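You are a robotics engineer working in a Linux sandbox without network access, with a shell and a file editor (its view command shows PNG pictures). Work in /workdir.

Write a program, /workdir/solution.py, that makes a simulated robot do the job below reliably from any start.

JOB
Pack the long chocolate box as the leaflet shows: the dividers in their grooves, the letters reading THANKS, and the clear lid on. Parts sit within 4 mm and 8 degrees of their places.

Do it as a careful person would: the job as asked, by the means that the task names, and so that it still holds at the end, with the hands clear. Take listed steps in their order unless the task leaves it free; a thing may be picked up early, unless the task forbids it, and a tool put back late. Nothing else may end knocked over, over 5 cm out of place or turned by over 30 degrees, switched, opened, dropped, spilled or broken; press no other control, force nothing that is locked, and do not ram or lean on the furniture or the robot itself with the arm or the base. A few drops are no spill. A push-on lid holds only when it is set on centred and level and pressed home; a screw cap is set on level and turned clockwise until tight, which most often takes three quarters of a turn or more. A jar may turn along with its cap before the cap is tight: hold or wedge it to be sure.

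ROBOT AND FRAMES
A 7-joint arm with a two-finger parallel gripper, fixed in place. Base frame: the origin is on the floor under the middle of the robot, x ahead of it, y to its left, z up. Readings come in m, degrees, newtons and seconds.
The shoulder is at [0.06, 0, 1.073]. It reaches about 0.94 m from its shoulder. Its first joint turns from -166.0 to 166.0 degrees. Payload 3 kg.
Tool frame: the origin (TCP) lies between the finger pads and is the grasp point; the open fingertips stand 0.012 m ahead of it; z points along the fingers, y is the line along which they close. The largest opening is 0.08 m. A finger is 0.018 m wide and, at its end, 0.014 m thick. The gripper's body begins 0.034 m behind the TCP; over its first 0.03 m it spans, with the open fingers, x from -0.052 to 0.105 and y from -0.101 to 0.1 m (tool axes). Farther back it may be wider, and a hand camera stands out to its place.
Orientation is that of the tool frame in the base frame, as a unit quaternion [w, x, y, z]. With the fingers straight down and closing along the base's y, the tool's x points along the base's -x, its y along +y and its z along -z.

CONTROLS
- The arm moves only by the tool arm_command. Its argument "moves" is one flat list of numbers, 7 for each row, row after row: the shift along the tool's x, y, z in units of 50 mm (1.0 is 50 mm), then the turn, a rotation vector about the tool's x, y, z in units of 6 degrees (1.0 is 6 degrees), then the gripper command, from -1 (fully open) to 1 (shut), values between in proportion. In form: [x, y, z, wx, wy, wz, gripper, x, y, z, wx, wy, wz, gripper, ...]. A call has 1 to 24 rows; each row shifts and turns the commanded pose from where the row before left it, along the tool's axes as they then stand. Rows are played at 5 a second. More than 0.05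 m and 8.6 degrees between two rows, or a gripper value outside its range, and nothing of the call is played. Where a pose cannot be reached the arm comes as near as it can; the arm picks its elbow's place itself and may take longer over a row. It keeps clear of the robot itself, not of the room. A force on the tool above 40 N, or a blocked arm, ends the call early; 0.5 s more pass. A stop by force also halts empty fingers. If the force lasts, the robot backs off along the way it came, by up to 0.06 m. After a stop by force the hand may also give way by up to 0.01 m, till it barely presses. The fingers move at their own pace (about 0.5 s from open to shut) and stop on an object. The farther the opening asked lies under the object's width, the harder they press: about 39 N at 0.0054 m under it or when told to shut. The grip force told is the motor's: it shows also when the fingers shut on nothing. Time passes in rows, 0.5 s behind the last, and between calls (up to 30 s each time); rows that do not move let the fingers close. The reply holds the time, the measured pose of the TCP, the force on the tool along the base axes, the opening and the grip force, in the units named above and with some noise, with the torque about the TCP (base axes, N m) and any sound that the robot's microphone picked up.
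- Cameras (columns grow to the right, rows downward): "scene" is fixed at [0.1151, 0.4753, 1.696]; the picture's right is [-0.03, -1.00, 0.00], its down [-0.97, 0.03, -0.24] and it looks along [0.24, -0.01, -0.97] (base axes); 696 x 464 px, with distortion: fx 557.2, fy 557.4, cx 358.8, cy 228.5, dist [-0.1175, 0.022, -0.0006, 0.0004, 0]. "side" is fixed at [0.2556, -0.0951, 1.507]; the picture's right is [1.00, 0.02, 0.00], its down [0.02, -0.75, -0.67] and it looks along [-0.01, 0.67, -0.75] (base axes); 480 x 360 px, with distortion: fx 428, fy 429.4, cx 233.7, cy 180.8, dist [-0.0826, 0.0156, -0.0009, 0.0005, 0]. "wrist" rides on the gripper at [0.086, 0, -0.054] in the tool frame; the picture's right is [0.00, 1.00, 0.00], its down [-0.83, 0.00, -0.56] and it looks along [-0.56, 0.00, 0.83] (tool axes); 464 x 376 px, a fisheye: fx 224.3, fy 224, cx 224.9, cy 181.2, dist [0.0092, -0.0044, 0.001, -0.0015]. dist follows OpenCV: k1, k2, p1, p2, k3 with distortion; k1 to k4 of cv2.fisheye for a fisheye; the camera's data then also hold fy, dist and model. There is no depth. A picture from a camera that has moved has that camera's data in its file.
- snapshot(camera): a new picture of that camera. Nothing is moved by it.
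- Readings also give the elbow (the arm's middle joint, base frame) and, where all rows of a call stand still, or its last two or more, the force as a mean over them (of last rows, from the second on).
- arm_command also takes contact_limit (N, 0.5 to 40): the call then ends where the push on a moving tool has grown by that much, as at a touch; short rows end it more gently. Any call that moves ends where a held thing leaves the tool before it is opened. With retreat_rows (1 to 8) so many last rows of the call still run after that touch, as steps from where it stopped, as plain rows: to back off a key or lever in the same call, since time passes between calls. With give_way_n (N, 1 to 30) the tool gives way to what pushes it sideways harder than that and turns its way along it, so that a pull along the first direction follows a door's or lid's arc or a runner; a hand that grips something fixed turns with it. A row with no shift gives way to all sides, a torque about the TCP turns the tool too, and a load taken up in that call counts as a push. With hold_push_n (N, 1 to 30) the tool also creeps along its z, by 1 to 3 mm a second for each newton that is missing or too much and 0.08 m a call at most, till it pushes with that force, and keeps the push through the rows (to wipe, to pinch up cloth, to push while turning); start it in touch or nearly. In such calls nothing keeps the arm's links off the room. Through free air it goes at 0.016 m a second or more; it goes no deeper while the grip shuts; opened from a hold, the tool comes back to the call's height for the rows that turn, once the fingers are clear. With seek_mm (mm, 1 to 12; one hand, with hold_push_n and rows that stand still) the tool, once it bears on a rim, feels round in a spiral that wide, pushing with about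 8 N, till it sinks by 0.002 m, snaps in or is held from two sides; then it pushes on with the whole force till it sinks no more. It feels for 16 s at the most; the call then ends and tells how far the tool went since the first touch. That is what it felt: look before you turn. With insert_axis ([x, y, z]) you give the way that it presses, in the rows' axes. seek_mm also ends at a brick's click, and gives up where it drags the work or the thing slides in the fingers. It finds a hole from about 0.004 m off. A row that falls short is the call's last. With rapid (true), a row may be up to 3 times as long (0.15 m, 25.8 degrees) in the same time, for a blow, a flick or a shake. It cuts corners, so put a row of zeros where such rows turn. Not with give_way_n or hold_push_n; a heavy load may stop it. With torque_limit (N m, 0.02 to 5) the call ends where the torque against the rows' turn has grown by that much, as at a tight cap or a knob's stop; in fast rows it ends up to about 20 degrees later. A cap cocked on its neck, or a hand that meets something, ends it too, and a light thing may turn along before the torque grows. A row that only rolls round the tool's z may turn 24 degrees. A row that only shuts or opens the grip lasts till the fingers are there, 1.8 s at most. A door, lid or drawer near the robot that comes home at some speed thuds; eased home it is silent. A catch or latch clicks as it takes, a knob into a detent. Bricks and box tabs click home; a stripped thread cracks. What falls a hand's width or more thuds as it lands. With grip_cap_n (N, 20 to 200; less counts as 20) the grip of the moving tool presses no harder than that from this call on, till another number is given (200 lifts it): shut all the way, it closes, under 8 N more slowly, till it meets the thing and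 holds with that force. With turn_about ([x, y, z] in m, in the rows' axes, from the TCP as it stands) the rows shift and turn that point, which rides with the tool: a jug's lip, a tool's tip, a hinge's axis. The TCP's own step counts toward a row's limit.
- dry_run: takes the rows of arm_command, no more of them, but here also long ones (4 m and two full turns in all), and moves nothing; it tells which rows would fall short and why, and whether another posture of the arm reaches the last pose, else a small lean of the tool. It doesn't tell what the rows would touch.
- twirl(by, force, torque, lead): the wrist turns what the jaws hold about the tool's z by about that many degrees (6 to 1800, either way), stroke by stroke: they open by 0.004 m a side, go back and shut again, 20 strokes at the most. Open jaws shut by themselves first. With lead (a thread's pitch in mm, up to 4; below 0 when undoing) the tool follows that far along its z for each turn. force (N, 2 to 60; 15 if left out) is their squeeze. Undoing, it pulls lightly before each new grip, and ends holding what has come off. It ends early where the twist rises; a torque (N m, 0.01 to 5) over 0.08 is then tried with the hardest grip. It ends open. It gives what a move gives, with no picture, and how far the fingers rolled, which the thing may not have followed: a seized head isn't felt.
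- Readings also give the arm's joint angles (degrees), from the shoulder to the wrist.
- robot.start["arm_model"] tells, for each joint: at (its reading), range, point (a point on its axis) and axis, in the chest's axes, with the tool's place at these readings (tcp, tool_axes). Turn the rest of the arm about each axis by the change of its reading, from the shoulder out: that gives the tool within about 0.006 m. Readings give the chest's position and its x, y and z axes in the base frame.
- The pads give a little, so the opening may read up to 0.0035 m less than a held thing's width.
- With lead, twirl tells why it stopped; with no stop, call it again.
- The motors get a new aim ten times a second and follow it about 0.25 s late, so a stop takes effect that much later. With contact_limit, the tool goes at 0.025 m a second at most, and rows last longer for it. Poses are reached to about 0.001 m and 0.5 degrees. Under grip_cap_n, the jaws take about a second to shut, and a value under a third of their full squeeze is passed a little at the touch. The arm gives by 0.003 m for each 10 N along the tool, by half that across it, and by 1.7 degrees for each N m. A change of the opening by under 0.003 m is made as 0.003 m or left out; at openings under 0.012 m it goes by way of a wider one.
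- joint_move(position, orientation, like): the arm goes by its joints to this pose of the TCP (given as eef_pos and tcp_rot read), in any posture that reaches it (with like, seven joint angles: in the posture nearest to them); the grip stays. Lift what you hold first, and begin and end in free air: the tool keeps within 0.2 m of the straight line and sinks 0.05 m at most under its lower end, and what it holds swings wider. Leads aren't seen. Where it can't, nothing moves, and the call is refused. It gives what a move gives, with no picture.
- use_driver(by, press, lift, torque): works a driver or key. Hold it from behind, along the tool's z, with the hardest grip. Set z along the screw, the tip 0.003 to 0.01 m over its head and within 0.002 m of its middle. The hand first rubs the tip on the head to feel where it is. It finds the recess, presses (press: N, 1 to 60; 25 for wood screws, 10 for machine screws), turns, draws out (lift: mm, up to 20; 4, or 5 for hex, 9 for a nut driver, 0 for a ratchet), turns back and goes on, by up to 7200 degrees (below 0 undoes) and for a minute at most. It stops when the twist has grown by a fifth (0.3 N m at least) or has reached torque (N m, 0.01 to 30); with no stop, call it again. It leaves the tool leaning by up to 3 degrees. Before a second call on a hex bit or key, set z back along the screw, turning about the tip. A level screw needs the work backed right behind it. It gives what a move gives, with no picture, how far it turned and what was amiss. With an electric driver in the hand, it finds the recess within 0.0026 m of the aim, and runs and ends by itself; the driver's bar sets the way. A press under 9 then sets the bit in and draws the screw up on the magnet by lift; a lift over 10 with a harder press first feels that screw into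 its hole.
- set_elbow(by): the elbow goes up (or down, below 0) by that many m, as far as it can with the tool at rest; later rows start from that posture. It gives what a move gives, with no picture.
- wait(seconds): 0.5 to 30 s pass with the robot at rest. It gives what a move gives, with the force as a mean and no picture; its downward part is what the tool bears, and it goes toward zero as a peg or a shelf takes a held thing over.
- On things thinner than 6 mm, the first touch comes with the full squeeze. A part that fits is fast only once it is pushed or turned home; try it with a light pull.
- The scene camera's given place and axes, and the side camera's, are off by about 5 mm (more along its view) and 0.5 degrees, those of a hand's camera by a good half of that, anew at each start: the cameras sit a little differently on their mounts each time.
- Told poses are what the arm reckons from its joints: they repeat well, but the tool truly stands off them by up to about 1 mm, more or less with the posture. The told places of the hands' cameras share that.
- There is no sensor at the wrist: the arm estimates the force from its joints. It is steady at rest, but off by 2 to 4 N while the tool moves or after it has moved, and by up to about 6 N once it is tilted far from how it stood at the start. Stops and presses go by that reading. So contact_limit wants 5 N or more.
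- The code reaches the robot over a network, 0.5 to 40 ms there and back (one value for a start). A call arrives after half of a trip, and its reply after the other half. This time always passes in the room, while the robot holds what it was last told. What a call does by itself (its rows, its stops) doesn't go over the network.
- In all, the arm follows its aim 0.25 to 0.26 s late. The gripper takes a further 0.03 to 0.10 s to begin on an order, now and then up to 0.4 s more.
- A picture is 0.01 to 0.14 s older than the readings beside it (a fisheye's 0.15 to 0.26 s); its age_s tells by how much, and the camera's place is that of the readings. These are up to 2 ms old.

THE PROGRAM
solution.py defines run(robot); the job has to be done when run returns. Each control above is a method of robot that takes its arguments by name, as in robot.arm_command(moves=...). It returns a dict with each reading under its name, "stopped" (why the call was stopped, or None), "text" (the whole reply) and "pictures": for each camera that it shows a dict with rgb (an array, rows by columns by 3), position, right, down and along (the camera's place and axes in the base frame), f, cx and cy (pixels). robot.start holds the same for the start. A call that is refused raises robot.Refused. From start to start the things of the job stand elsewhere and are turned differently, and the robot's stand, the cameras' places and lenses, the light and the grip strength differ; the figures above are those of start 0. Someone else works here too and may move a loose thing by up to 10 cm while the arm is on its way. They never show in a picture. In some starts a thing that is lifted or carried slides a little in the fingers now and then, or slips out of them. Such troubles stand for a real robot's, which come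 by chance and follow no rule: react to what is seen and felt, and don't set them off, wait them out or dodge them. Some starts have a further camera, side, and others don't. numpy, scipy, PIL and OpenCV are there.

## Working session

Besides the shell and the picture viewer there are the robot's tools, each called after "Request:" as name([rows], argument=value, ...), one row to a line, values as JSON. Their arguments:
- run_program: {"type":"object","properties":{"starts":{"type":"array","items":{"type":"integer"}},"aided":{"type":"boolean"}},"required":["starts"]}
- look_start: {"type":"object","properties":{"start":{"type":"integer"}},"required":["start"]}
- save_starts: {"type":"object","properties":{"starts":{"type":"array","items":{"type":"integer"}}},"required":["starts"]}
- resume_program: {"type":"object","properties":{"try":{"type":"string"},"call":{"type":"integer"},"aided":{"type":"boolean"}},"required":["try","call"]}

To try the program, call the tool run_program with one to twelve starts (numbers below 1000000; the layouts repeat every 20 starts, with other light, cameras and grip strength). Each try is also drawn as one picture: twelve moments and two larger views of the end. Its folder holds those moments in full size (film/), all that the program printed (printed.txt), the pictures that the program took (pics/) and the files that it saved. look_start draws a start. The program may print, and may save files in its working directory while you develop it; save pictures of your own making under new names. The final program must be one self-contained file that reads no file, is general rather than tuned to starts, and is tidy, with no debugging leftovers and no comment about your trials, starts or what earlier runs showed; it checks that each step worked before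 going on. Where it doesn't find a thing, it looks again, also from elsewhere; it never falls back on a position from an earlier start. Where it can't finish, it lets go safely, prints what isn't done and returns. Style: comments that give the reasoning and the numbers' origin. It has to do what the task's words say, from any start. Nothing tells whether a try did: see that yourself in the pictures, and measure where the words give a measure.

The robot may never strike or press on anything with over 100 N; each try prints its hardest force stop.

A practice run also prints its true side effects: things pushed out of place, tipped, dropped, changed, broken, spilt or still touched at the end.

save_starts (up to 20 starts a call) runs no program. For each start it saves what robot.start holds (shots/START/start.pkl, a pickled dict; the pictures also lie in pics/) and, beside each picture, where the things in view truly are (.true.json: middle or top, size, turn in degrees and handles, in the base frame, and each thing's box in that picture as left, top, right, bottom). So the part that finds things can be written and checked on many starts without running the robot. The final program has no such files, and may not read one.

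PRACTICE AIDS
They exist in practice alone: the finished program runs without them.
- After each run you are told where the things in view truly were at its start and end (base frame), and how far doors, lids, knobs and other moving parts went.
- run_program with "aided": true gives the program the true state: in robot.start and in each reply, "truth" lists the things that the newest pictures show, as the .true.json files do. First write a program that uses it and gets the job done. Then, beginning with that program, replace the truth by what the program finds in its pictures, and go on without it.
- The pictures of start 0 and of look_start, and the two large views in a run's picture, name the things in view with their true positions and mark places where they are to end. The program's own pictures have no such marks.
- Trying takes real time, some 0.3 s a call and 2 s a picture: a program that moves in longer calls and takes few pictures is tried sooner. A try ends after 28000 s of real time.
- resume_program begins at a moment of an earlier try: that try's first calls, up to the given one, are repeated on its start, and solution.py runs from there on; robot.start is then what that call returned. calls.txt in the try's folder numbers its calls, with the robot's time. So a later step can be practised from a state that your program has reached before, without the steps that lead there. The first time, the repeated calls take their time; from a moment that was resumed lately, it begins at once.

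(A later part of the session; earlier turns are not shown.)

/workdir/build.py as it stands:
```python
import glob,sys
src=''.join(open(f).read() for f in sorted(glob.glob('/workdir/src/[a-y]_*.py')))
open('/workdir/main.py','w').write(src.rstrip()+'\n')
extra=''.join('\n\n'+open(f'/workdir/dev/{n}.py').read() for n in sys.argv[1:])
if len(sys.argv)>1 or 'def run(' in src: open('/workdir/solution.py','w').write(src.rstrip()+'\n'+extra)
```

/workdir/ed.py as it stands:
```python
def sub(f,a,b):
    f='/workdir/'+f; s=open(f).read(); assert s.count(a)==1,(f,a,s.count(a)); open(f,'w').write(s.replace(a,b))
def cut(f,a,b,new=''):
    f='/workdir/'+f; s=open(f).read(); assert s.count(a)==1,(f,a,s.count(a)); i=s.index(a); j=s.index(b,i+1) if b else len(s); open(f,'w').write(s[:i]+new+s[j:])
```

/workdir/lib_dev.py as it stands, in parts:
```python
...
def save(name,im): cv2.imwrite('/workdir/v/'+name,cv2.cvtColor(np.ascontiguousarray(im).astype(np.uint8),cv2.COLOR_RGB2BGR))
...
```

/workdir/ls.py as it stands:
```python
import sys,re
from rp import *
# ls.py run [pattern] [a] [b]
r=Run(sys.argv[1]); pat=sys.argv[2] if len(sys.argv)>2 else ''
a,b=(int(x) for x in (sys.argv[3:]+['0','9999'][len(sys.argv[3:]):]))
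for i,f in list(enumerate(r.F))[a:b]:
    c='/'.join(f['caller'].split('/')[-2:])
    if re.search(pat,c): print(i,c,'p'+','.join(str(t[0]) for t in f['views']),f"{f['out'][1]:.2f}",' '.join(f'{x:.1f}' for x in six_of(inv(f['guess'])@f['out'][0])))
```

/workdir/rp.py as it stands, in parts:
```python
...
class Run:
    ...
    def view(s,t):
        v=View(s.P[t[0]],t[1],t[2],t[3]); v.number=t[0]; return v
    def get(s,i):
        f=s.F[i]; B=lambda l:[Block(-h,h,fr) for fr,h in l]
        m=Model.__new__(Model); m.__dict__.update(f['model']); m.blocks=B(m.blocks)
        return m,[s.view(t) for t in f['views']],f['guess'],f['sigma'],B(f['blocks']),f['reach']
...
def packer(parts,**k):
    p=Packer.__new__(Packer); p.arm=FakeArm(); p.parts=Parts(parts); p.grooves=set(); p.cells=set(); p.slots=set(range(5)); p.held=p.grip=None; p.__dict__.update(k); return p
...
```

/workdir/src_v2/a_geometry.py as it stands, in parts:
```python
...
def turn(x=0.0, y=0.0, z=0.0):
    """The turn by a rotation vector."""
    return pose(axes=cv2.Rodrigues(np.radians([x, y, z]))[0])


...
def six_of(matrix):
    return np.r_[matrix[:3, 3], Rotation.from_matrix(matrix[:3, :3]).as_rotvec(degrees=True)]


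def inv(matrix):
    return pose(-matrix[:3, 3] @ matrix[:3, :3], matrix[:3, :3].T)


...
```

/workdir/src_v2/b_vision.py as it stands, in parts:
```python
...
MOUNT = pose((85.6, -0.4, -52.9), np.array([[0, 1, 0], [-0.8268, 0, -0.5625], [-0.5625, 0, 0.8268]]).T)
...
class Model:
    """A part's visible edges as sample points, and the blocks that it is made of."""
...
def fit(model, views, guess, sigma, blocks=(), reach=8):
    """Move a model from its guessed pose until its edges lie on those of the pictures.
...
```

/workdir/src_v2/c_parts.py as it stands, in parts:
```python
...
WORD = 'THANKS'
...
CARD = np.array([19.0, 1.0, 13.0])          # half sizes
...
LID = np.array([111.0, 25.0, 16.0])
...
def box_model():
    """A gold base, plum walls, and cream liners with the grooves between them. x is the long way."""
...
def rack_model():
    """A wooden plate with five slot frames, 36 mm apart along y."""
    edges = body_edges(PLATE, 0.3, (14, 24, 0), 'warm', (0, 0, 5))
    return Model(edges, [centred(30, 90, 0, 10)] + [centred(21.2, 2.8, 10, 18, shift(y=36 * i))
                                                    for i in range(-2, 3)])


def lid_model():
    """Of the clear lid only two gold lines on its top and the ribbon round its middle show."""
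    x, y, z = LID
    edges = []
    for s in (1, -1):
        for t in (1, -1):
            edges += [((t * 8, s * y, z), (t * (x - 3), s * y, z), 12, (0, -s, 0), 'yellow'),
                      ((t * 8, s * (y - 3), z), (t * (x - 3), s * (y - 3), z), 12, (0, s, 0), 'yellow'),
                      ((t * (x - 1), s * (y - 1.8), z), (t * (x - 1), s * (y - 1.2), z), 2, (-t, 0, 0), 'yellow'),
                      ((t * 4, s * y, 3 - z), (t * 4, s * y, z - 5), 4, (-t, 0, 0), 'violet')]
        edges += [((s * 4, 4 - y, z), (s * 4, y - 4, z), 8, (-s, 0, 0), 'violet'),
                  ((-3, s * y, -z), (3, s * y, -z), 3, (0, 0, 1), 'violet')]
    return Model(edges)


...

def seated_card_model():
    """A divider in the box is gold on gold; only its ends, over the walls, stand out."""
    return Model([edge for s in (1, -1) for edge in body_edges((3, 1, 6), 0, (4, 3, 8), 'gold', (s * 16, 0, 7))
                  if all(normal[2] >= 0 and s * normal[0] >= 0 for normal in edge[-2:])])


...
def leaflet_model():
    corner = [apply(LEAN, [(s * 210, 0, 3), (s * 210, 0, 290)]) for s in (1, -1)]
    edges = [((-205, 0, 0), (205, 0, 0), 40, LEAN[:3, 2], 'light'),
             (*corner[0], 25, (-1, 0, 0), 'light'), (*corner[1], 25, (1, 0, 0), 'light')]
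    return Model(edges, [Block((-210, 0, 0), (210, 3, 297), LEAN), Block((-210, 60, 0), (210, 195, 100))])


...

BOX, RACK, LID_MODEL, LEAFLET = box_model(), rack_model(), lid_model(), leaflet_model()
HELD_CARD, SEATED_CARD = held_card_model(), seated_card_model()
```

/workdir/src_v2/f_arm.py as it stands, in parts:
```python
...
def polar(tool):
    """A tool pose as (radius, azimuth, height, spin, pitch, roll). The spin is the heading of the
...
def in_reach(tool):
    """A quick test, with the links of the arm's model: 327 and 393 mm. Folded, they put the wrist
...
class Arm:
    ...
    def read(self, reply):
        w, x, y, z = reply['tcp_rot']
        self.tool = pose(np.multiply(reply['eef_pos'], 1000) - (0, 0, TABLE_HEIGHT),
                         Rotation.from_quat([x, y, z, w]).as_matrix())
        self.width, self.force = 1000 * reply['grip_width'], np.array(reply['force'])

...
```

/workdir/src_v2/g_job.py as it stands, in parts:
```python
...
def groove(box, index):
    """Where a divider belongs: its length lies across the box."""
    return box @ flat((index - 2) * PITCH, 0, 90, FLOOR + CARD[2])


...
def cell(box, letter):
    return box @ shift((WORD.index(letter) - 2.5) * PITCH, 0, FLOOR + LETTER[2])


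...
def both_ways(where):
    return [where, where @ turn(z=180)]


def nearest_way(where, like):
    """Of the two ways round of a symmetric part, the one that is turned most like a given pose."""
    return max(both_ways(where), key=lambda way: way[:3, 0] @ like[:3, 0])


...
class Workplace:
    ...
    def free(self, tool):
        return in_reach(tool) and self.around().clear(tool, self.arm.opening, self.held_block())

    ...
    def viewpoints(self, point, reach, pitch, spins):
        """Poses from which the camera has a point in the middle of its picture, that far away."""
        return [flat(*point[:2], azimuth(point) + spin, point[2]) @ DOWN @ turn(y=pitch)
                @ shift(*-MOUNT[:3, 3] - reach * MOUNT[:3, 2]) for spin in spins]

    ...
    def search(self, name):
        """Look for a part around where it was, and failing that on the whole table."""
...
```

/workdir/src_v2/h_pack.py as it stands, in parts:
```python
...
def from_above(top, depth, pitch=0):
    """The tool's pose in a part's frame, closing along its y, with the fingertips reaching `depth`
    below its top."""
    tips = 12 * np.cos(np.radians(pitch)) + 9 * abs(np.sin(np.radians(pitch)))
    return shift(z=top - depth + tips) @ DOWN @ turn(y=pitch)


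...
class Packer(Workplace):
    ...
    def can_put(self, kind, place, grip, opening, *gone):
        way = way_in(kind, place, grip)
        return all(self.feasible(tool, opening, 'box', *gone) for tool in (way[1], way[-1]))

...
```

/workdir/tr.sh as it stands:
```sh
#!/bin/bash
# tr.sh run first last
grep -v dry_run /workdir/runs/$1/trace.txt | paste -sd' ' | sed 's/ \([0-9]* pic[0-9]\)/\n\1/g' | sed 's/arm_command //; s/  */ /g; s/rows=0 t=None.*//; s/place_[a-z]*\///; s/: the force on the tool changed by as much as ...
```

View /workdir/v/a.png

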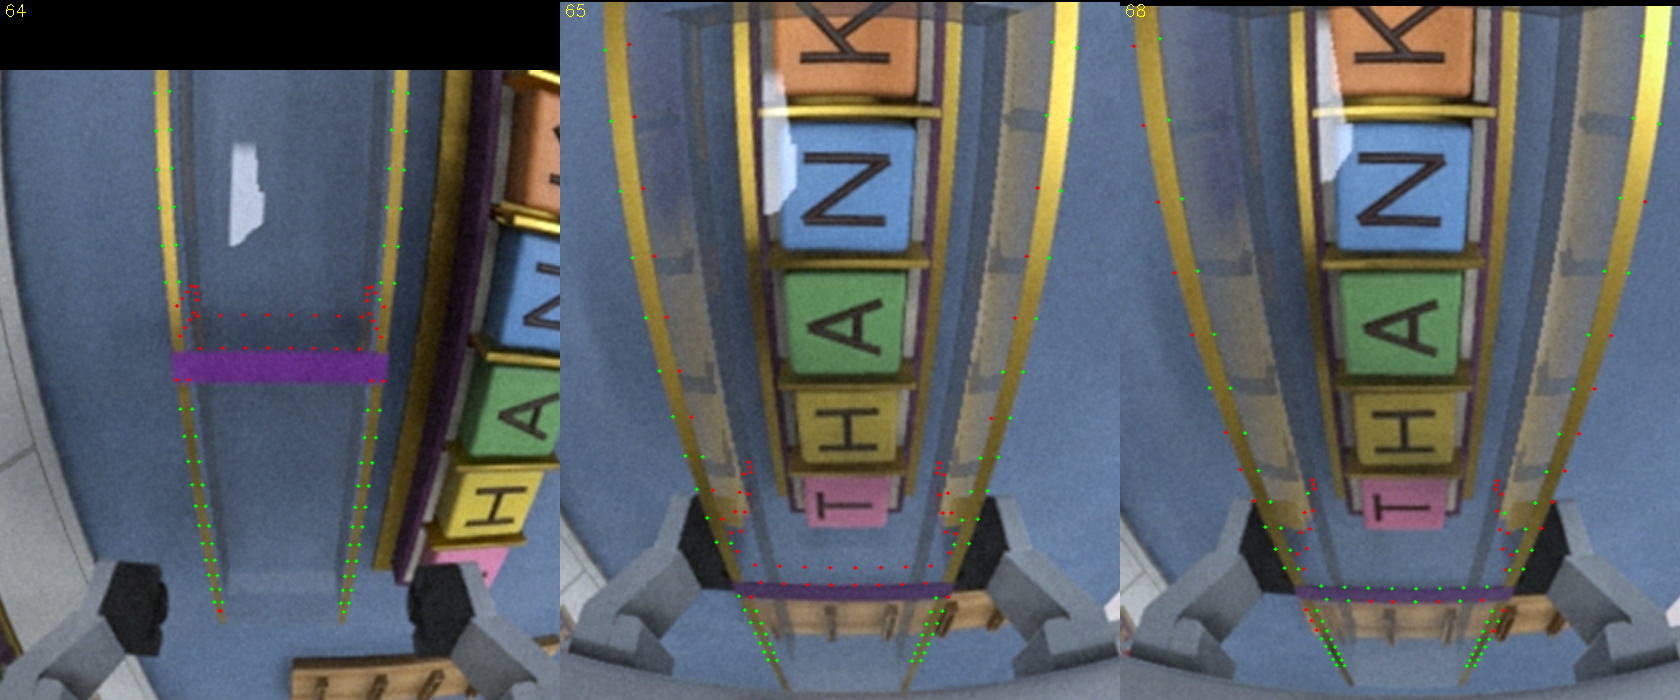

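```bash
cd /workdir && ./tr.sh 016_start102 0 60 | cut -c1-150 | head -30; grep dry_run runs/016_start102/trace.txt | grep short | head -5 | cut -c1-330; python ls.py 016_start102 '' 0 12
```

```text
1 pic0 survey rows=2 t=1.0 p=[0.3806, 0.4101, 0.9929] f=[0.1, 0.3, 0.0] w=0.0801 miss [0. 0. 0. 0. 0. 0.]
2 pic0 survey rows=2 t=1.9 p=[0.3807, 0.41, 1.0298] f=[-0.5, 0.3, 0.0] w=0.0801 miss [-0.1 -0.1 0.2 0. 0. 0. ]
4 pic0 survey/look_from/go rows=13 t=5.0 p=[0.0724, 0.5498, 1.0309] f=[-0.4, -1.4, -0.4] w=0.0801 miss [-0.3 0.1 -1. 0. -0. 0.1]
5 pic1 snapshot survey/look_from 
7 pic1 survey/look_from/go rows=7 t=7.0 p=[0.2395, 0.5191, 1.03] f=[-0.7, 0.0, 0.4] w=0.0801 miss [ 0.2 -0.6 0. -0.1 0. 0.2]
8 pic2 snapshot survey/look_from 
10 pic2 survey/look_from/go rows=7 t=9.0 p=[0.3891, 0.4411, 1.0295] f=[-1.4, -1.4, -1.4] w=0.0801 miss [-1. -0.1 0.2 -0.1 0. 0.1]
11 pic3 snapshot survey/look_from 
12 pic3 survey rows=2 t=13.3 p=[0.3888, 0.4412, 1.0296] f=[-1.2, -1.5, -1.4] w=0.0801 miss [ 0. 0.3 -0.1 0.1 0.1 0. ]
14 pic3 survey/look_from/go rows=13 t=16.5 p=[0.0716, 0.5487, 1.0297] f=[0.6, -1.0, -0.3] w=0.0801 miss [ 0.7 0.5 0.5 -0. 0.1 -0.1]
15 pic4 snapshot survey/look_from 
17 pic4 survey/look_from/go rows=7 t=18.5 p=[0.2397, 0.519, 1.0301] f=[-1.0, -0.4, -0.5] w=0.0801 miss [ 0.2 -0.8 -0. -0. 0.1 0.1]
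18 pic5 snapshot survey/look_from 
20 pic5 survey/look_from/go rows=7 t=20.4 p=[0.3892, 0.4411, 1.0298] f=[-1.7, 0.5, 0.0] w=0.0801 miss [-1. -0.2 -0.1 0. -0. -0. ]
21 pic6 snapshot survey/look_from 
22 pic6 survey rows=2 t=25.1 p=[0.3892, 0.4411, 1.0298] f=[-1.8, 0.6, 0.1] w=0.0801 miss [0. 0. 0. 0. 0. 0.]
24 pic6 survey/look_from/go rows=13 t=28.3 p=[0.0719, 0.5486, 1.03] f=[0.3, -1.0, 0.3] w=0.0801 miss [ 0.8 0.2 0.2 -0. 0.1 -0.1]
25 pic7 snapshot survey/look_from 
27 pic7 survey/look_from/go rows=7 t=30.2 p=[0.2387, 0.5189, 1.0302] f=[-0.6, -0.5, -0.3] w=0.0801 miss [ 0.7 0.1 -0. -0. 0.1 -0.1]
28 pic8 snapshot survey/look_from 
30 pic8 survey/look_from/go rows=7 t=32.2 p=[0.3894, 0.4408, 1.0301] f=[-1.7, -0.1, -1.3] w=0.0801 miss [-0.7 -0.5 -0.3 0. -0. -0. ]
31 pic9 snapshot survey/look_from 
32 pic9 survey rows=2 t=35.2 p=[0.3891, 0.4409, 1.03] f=[-1.4, 0.0, -1.3] w=0.0801 miss [-0. 0.3 0.1 0. 0. 0. ]
34 pic9 survey/look_from/go rows=13 t=38.3 p=[0.0714, 0.5486, 1.0303] f=[-0.4, -1.2, -0.9] w=0.0801 miss [ 1. 0.7 -0. -0. 0.1 -0.1]
35 pic10 snapshot survey/look_from 
37 pic10 survey/look_from/go rows=7 t=40.3 p=[0.2393, 0.5193, 1.0297] f=[-1.3, -1.2, 1.1] w=0.0801 miss [-0. -0.3 0.3 -0. 0.1 -0.1]
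38 pic11 snapshot survey/look_from 
40 pic11 survey/look_from/go rows=7 t=42.3 p=[0.3891, 0.4407, 1.0298] f=[-1.2, -0.6, -0.3] w=0.0801 miss [-0.6 -0.3 0.1 0. -0. -0. ]
41 pic12 snapshot survey/look_from 
42 pic12 survey rows=2 t=45.3 p=[0.3887, 0.4409, 1.0298] f=[-1.1, -0.7, -0.2] w=0.0801 miss [-0.1 0.4 -0. 0. 0. 0. ]
0 find_leaflet/find p1,2,3 0.95 1.0 3.8 -0.1 -0.0 0.0 -1.2
1 find_box/find p1,2,3 0.77 2.2 4.3 -2.7 0.0 -0.0 0.2
2 find_leaflet/find p4,5,6 0.94 5.6 2.9 0.3 -0.0 0.0 1.8
3 find_box/find p4,5,6 0.76 2.5 4.3 -2.0 0.0 -0.0 0.3
4 find_leaflet/find p7,8,9 0.92 0.6 4.0 0.3 -0.0 0.0 -1.2
5 find_box/find p7,8,9 0.76 2.5 4.8 -2.9 0.0 -0.0 0.3
6 find_leaflet/find p10,11,12 0.95 6.0 2.8 0.4 -0.0 0.0 1.8
7 find_box/find p10,11,12 0.76 2.7 4.4 -2.6 0.0 -0.0 0.2
8 find_leaflet/find p13,14,15 0.95 0.5 3.9 0.6 -0.0 0.0 -1.2
9 find_box/find p13,14,15 0.77 2.3 3.9 -1.7 0.0 0.0 0.2
```

View /workdir/runs/016_start102/pics/002_wrist.png

```text
The path /workdir/runs/016_start102/pics/002_wrist.png does not exist. Please provide a valid path.
```

```bash
cd /workdir && python - <<'E'
from rp import *
r=Run('016_start102')
lf=r.F[0]['out'][0]; box=r.F[1]['out'][0]
print(six_of(lf).round(),six_of(box).round())
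p=packer(dict(leaflet=lf,box=box))
for reach, pitch, spins in ((230, 25, (180, 200, 160)), (190, 0, (110, 130, 150)),(190, 0, (200, 180, 220)), (190, 25, (290, 260, 230))):
    print([(polar(t).round().tolist(),in_reach(t),p.free(t)) for t in p.viewpoints(box[:3,3],reach,pitch,spins)])
box=nearest_way(box,lf)
for i in range(5):
    g=groove(box,i); print(i,polar(g)[0].round(),[[int(p.can_put('divider',w,inv(from_above(13,15,pt)),14)) for w in both_ways(g)] for pt in (0,10,-10,20,-15)])
for l in WORD:
    g=cell(box,l); print(l,polar(g)[0].round(),[[int(p.can_put('letter',w,inv(h@from_above(12,11,pt)),38)) for w in [g] for h in (turn(),turn(z=180))] for pt in (0,10,-10,20,-20)])
save('a.png',np.hstack([r.P[i]['rgb'] for i in (1,2,3)]))
E
```

```text
[367. 692.  -0.  -0.   0. -46.] [ 61. 702.  -3.   0.   0.  57.]
[([720.0, 90.0, 140.0, 180.0, 25.0, 0.0], False, False), ([719.0, 90.0, 140.0, 199.0, 25.0, -0.0], False, False), ([719.0, 89.0, 140.0, 160.0, 25.0, 0.0], False, False)]
[([695.0, 92.0, 101.0, 108.0, -0.0, -0.0], np.True_, True), ([689.0, 91.0, 101.0, 129.0, -0.0, -0.0], np.True_, True), ([684.0, 91.0, 101.0, 149.0, -0.0, 0.0], np.True_, True)]
[([682.0, 89.0, 101.0, 201.0, -0.0, -0.0], np.True_, True), ([681.0, 90.0, 101.0, 180.0, -0.0, 0.0], np.True_, True), ([686.0, 89.0, 101.0, 221.0, -0.0, -0.0], np.True_, True)]
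[([694.0, 92.0, 101.0, 288.0, 25.0, -0.0], np.True_, True), ([706.0, 92.0, 101.0, 258.0, 25.0, -0.0], np.True_, True), ([718.0, 91.0, 101.0, 228.0, 25.0, -0.0], np.True_, True)]
0 763.0 [[1, 0], [0, 0], [1, 0], [0, 0], [1, 0]]
1 732.0 [[1, 0], [1, 0], [1, 0], [0, 0], [1, 0]]
2 702.0 [[1, 0], [1, 0], [1, 0], [1, 0], [1, 0]]
3 672.0 [[1, 0], [1, 0], [1, 0], [1, 0], [1, 0]]
4 643.0 [[1, 0], [1, 0], [1, 0], [1, 0], [1, 0]]
T 778.0 [[0, 1], [0, 1], [1, 0], [0, 1], [1, 0]]
H 747.0 [[1, 1], [0, 1], [1, 1], [0, 1], [1, 0]]
A 717.0 [[1, 1], [1, 1], [1, 1], [0, 1], [1, 1]]
N 687.0 [[1, 1], [1, 1], [1, 1], [1, 1], [1, 1]]
K 658.0 [[1, 1], [1, 1], [1, 1], [1, 1], [1, 1]]
S 629.0 [[1, 1], [1, 1], [1, 1], [1, 1], [1, 1]]
```

View /workdir/v/a.png

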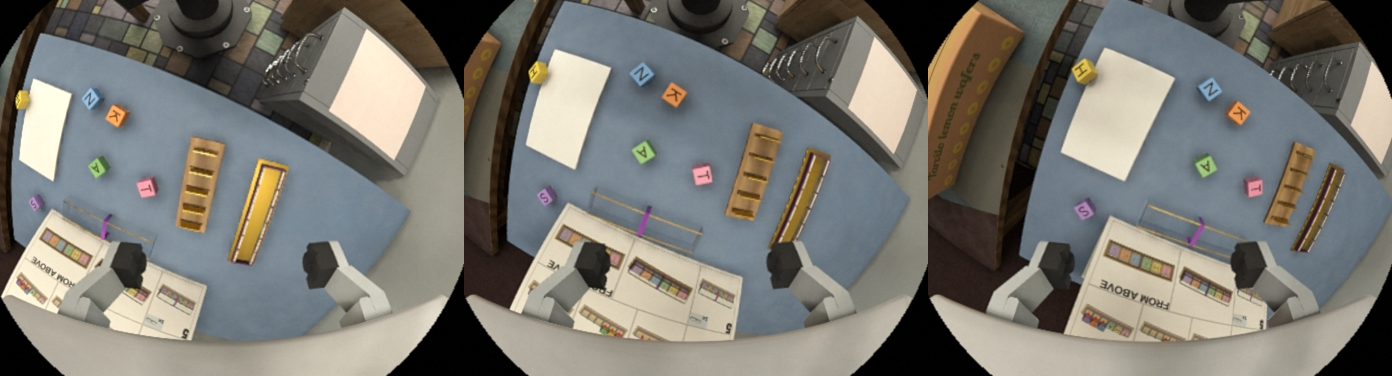

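```bash
cd /workdir && cat > t4.py <<'E'
from rp import *
x,y,z=CARD
m2=Model([((x, -0.3, -z), (x, 0.3, -z), 8, (0, 0, 1), 'gold')]+[((x, s * y, 2 - z), (x, s * y, 4), 6, (0, -s, 0), 'yellow') for s in (1, -1)])
for d in sorted(glob.glob('runs/01[346]_*')):
    r=Run(d[5:]); out=[]; prev=''
    for i,f in enumerate(r.F):
        if 'fetch_divider' in f['caller']: prev='new'
        if f['caller'].endswith('check_grip') and len(f['model']['points'])<40 and prev=='new':
            prev=''
            m,vs,g,s,b,_=r.get(i); v=vs[0]; v.hand=[]
            W,sh=fit(m2,[v],g,(0,.5,3,.2,0,.4),reach=12)
            e=six_of(inv(g)@W); out.append(f"{e[2]:.1f}/{e[1]:.1f}({sh:.2f})")
    print(d[9:],*out)
E
python t4.py
```

```text
start4 0.8/2.7(1.00) 0.2/2.7(1.00) 0.5/2.7(1.00) 1.3/2.7(1.00) 0.8/2.7(1.00)
start7 0.8/-0.0(1.00) 1.4/-0.0(1.00) 1.7/-0.0(1.00) 1.4/-0.0(1.00)
start3 1.7/0.5(1.00) 0.6/0.5(1.00) 1.6/0.5(1.00) 1.6/0.5(1.00) 0.7/0.5(1.00)
start6 1.4/0.0(1.00) 1.3/0.0(1.00) 0.5/0.0(1.00) -4.1/0.0(1.00) 1.5/0.0(1.00)
start7 1.2/-0.3(1.00) 0.7/-0.3(1.00) 1.3/-0.3(1.00) -0.0/-0.3(1.00) 2.6/-0.3(1.00)
start8 1.4/-0.1(0.90) 0.9/-0.1(1.00) 1.5/-0.1(1.00) 1.4/-0.1(1.00) -4.5/-0.1(1.00)
start100 1.4/0.2(1.00) 0.8/0.1(1.00)
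start101 -2.3/0.2(1.00) 1.5/0.2(1.00) 1.5/-0.3(0.55) -1.6/0.1(1.00) -0.1/0.1(1.00)
start102
start103 2.2/0.1(1.00) 2.3/0.1(1.00) 0.5/0.1(1.00) 2.2/0.1(1.00) 2.1/0.1(1.00)
start105 0.9/0.2(1.00) 0.7/0.2(1.00)
start109 1.8/0.2(1.00) 1.7/0.2(1.00) 1.8/0.2(1.00)
start110 1.1/0.2(1.00) 1.3/0.2(1.00) 0.9/0.2(1.00) 1.3/0.2(1.00) -0.5/0.2(1.00)
start111 1.6/-0.3(1.00) 1.9/-0.4(1.00) 1.4/-0.4(1.00) -0.3/-0.4(1.00) 1.8/-0.4(1.00)
```

```bash
cd /workdir && python ls.py 013_start4 'check_grip' | head -4; python - <<'E'
from rp import *
for d in ('013_start4','013_start7','014_start7','016_start103','016_start111'):
    r=Run(d); f=r.F[-1]; print(d,six_of(inv(MOUNT)@f['views'][0][2]).round(2))
    import json
    t=open(r.d+'/trace.txt').read().split('\n')
    l=[x for x in t if ' pic5 ' in x or ' pic4 ' in x]
    import re
    p=[re.search(r'p=(\[[^]]*\])',x).group(1) for x in t if ' pic4 ' in x and 'arm_command' in x][-1]
    print(np.array(eval(p))*1000-(0,0,720)-r.view((5,80,MOUNT,1)).tool[:3,3])
E
```

```text
10 insert/check_grip p9 1.00 -0.8 2.9 -0.3 -0.0 -1.9 0.3
15 insert/check_grip p12 0.81 -0.2 2.8 -0.0 -0.0 0.1 0.3
20 insert/check_grip p15 0.77 0.1 2.8 -4.0 0.0 -1.0 0.3
22 insert/check_grip p16 1.00 -0.7 0.1 3.9 -0.0 1.1 0.0
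013_start4 [-0.95 -1.98 -0.37 -0.53  0.24  0.07]
[ 0.01086573 -0.29980457 -0.01233497]
013_start7 [-0.14  0.81 -4.32 -0.16  0.35 -0.21]
[-0.19813957  0.1150389  -0.02483314]
014_start7 [ 0.18  0.61 -4.   -0.12  0.31 -0.27]
[-0.08414181 -0.12849044 -0.36343389]
016_start103 [ 0.01  4.19 -0.51 -0.08  0.32  0.16]
[ 0.23799873 -0.54585079  0.6208569 ]
016_start111 [ 1.98 -1.37 -0.52 -0.22  0.27 -0.17]
[ 0.17015593 -0.01577248 -0.14609888]
```

```bash
cd /workdir && python - <<'E'
from rp import *
r=Run('013_start4')
for i,f in enumerate(r.F):
    if f['caller'].endswith('check_grip'):
        v=r.view(f['views'][0]); print(i,(inv(v.tool)@f['guess'])[:3,3].round(1),(inv(v.tool)@f['out'][0])[:3,3].round(1),round(f['out'][1],2))
E
python ls.py 013_start4 'calib'; python ls.py 016_start103 'calib'
```

```text
10 [-0.1  0.   9.7] [-0.9 -2.9 10. ] 1.0
15 [ 0.3 -0.  10.3] [ 0.1 -2.8 10.3] 0.81
20 [-0.1  0.  10.1] [-0.  -2.8 14.1] 0.77
22 [-0.  -2.8 14.1] [-0.8 -2.9 10.2] 1.0
24 [-0.8 -2.9 10.2] [-0.9 -2.9 10.4] 1.0
29 [ 0.2 -0.   9.2] [-0.6 -2.9  8.8] 1.0
34 [-0.7  0.  10. ] [-1.3 -2.9  9.9] 1.0
40 [-2.8  0.  14.6] [-2.5 -2.9 15.5] 0.86
46 [ 0.3 -0.  13.3] [ 1.1 -3.1 13.7] 0.74
52 [-0.1  0.  12.6] [ 1.  -3.2 12.8] 0.78
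60 [ 0.2  0.  14.2] [ 0.9 -3.3 14.3] 0.82
68 [ 0.4  0.  13.1] [ 1.6 -3.  15.7] 0.84
74 [ 0.3 -0.  12.9] [-0.1 -3.1 13.8] 0.84
84 [ 0.2  0.  11.9] [ 0.  -2.9 11.7] 0.75
2 survey/calibrate p1,2,3,4,5,6,7 0.71 0.2 1.7 0.5 0.1 0.1 0.1
3 survey/calibrate p1,2,3,4,5,6,7 0.71 -0.0 0.0 0.0 0.1 0.0 0.0
2 survey/calibrate p1 0.85 -1.7 -0.7 4.2 0.9 0.3 0.1
3 survey/calibrate p2 0.89 0.5 0.1 2.1 -0.1 0.0 -0.0
4 survey/calibrate p3 0.83 0.9 0.1 1.1 -0.2 -0.7 0.1
5 survey/calibrate p4 0.87 -1.0 -0.1 2.9 0.4 -0.2 -0.1
6 survey/calibrate p5 0.89 -5.6 0.4 -0.3 0.1 0.1 0.0
7 survey/calibrate p6 0.88 -0.5 2.0 -0.3 0.5 -0.0 -0.2
8 survey/calibrate p7 0.97 -2.2 6.9 2.0 -0.0 0.4 -0.1
```

```bash
cd /workdir && python - <<'E'
from ed import *
# ---- parts
cut('src/c_parts.py','def lid_model():','def seated_card_model','''def lid_edges():
    """Of the clear lid only two gold lines on its top and the ribbon round its middle show."""
    x, y, z = LID
    lines, ribbon = [], []
    for s in (1, -1):
        ribbon.append(((s * 4, 4 - y, z), (s * 4, y - 4, z), 10, (-s, 0, 0), 'violet'))
        for t in (1, -1):
            lines += [((t * 8, s * y, z), (t * (x - 3), s * y, z), 12, (0, -s, 0), 'yellow'),
                      ((t * 8, s * (y - 3), z), (t * (x - 3), s * (y - 3), z), 12, (0, s, 0), 'yellow'),
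                      ((t * (x - 1), s * (y - 1.8), z), (t * (x - 1), s * (y - 1.2), z), 2, (-t, 0, 0), 'yellow')]
    return lines, ribbon


def held_card_model():
    """A held divider is seen edge on. Only its near end shows for sure, down to its rounded corner."""
    x, y, z = CARD
    edges = [((x - 0.5, -0.3, 0.5 - z), (x - 0.5, 0.3, 0.5 - z), 8, (0, 0, 1), 'gold')]
    return Model(edges + [((x, s * y, 2 - z), (x, s * y, 4), 6, (0, -s, 0), 'yellow') for s in (1, -1)])


''')
cut('src/c_parts.py','BOX, RACK, LID_MODEL, LEAFLET =',None,'''BOX, RACK, LEAFLET = box_model(), rack_model(), leaflet_model()
LID_LINES, RIBBON = map(Model, lid_edges())
LID_MODEL = Model(sum(lid_edges(), []))
HELD_CARD, SEATED_CARD = held_card_model(), seated_card_model()


def fit_lid(view, guess, sigma, blocks=()):
    """Like fit. The gold lines leave the lid's place along them open, so the ribbon has to show too."""
    where, _ = fit(LID_LINES, [view], guess, sigma, blocks, 20)
    where, ribbon = fit(RIBBON, [view], where, (8, 0, 0, 0, 0, 0), blocks, 40)
    where, share = fit(LID_MODEL, [view], where, np.minimum(sigma, (1, 0.5, 0.5, 0.2, 0.3, 0.3)), blocks, 3)
    return where, min(share, ribbon)
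''')
E
cat > t5.py <<'E'
from rp import *
for d in sorted(glob.glob('runs/01[46]_*')):
    r=Run(d[5:])
    for i,f in enumerate(r.F):
        if 'violet' in f['model']['names'] and len(f['views'])==1:
            m,vs,g,s,b,_=r.get(i); v=vs[0]
            if 'refit' in f['caller']: s=(2,3,0.7,.3,.3,2)
            W,sh=fit_lid(v,g,s,b)
            print(d[9:],f['caller'].split('/')[-2:],v.number,f"{f['out'][1]:.2f}",six_of(inv(g)@f['out'][0]).round(1),f"{sh:.2f}",six_of(inv(g)@W).round(1))
E
python build.py && python t5.py
```

```text
start6 ['slide_lid', 'refit'] 69 0.91 [-0.7  1.7 -1.   0.1  0.   0. ] 1.00 [-0.6  1.7 -1.1  0.2  0.   0.1]
start6 ['place_lid', 'refit'] 70 0.26 [-0.3 -2.4  0.4  0.  -0.1  2.7] 1.00 [-0.7  2.5  0.2  0.1 -0.1  5.8]
start6 ['place_lid', 'refit'] 73 0.82 [-0.6 -0.3  0.4  0.1 -0.2 -0.3] 1.00 [-0.7 -0.3  0.3  0.  -0.1 -0.3]
start6 ['insert', 'check_grip'] 74 0.65 [-0.4 -0.1 -0.3  0.   0.1 -0.1] 0.81 [-0.3 -0.  -0.3  0.   0.1 -0.1]
start6 ['place_lid', 'closed'] 75 0.94 [-0.5 -0.4 -1.5 -0.  -0.2  0.1] 0.98 [-0.5 -0.4 -1.5  0.1 -0.2  0.1]
start7 ['slide_lid', 'refit'] 65 0.93 [0.4 1.4 0.  0.2 0.2 0.3] 1.00 [ 0.4  1.5 -0.1  0.5  0.2  0.3]
start7 ['place_lid', 'refit'] 66 0.79 [-0.6  1.   0.3  0.1 -0.2  0.4] 0.97 [-0.7  1.1  0.1  0.1 -0.1  0.4]
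start7 ['insert', 'check_grip'] 67 0.64 [-0.5 -0.3 -0.4 -0.  -0.   0. ] 0.81 [-0.4 -0.3 -0.4 -0.  -0.   0.1]
start7 ['place_lid', 'closed'] 68 0.78 [-0.9 -1.1 -1.3 -0.  -0.1 -0.2] 0.80 [-0.9 -1.1 -1.3  0.  -0.1 -0.2]
start8 ['place_lid', 'refit'] 64 0.82 [-0.2 -0.7  0.1  0.  -0.  -1.7] 1.00 [-0.3 -0.7  0.1  0.  -0.  -1.7]
start8 ['insert', 'check_grip'] 65 0.65 [ 0.4  0.  -0.5  0.   0.  -0.2] 0.83 [ 0.4 -0.  -0.5  0.   0.  -0.2]
start8 ['place_lid', 'closed'] 66 0.80 [-0.6 -0.9 -1.  -0.3 -0.1  0.1] 0.85 [-0.6 -0.9 -1.  -0.3 -0.1  0.1]
start101 ['place_lid', 'refit'] 65 0.78 [-1.3 -0.9 -0.9 -0.  -0.2  0.1] 0.95 [-1.3 -0.9 -1.  -0.1 -0.2  0.1]
start101 ['insert', 'check_grip'] 66 0.70 [-0.3  0.1  0.1  0.   0.3 -0. ] 0.80 [-0.5  0.1  0.   0.   0.3 -0. ]
start101 ['place_lid', 'closed'] 67 0.91 [-0.5 -0.8 -0.9 -0.2 -0.3  0.1] 0.94 [-0.5 -0.8 -0.9 -0.2 -0.3  0.1]
start103 ['slide_lid', 'refit'] 70 0.94 [-1.3  1.4 -1.7  0.2  0.3 -0.1] 1.00 [-1.4  1.5 -1.8  0.3  0.3 -0.1]
start103 ['place_lid', 'refit'] 71 0.79 [ 0.   0.6 -1.1  0.1 -0.2 -0.4] 0.99 [-0.1  0.6 -1.3  0.1 -0.1 -0.4]
start103 ['insert', 'check_grip'] 72 0.70 [-0.5  0.1  0.2 -0.  -0.  -0.2] 0.65 [-0.5  0.1  0.2  0.  -0.1 -0.2]
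start103 ['place_lid', 'closed'] 73 0.74 [-0.7  0.3 -0.8 -0.4  0.3  0.2] 0.81 [-0.8  0.5 -1.   0.1  0.3  0.2]
start110 ['place_lid', 'refit'] 56 0.79 [-1.4  0.8 -0.9  0.  -0.3 -0.2] 0.98 [-1.5  0.8 -1.1 -0.  -0.3 -0.2]
start110 ['insert', 'check_grip'] 57 0.74 [ 0.2  0.3  0.5  0.1 -0.1 -0.1] 0.89 [ 0.2  0.3  0.4  0.1 -0.1 -0.1]
start110 ['place_lid', 'closed'] 58 0.83 [-0.6 -0.8 -1.2 -0.2 -0.3  0.4] 0.85 [-0.6 -0.9 -1.2 -0.3 -0.3  0.4]
start111 ['slide_lid', 'refit'] 63 0.92 [-0.2  2.   0.4  0.2  0.  -0.1] 1.00 [-0.2  2.1  0.4  0.4  0.  -0.1]
start111 ['place_lid', 'refit'] 64 0.61 [ 0.3  1.6  0.4 -0.   0.1 -0.3] 0.99 [-8.5  1.6  0.4  0.   0.  -0.3]
start111 ['insert', 'check_grip'] 65 0.52 [-0.6 -0.4 -0.   0.   0.  -0. ] 0.87 [-8.8 -0.4 -0.   0.1  0.  -0. ]
start111 ['insert', 'check_grip'] 66 0.49 [-0.4 -0.4 -0.  -0.   0.1 -0. ] 0.82 [-8.7 -0.4  0.  -0.1  0.1 -0. ]
start111 ['insert', 'check_grip'] 67 0.49 [-0.3 -0.4  0.  -0.   0.  -0. ] 0.82 [-8.5 -0.4  0.1 -0.   0.1 -0. ]
start111 ['insert', 'check_grip'] 68 0.64 [-7.1 -0.4 -0.1  0.1 -3.7 -0.1] 0.84 [-8.1 -0.4 -0.4  0.1 -3.6 -0.1]
start111 ['place_lid', 'closed'] 69 0.87 [-0.1 -1.2 -1.4  0.1 -0.  -0. ] 0.91 [-0.1 -1.2 -1.4  0.  -0.  -0. ]
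```

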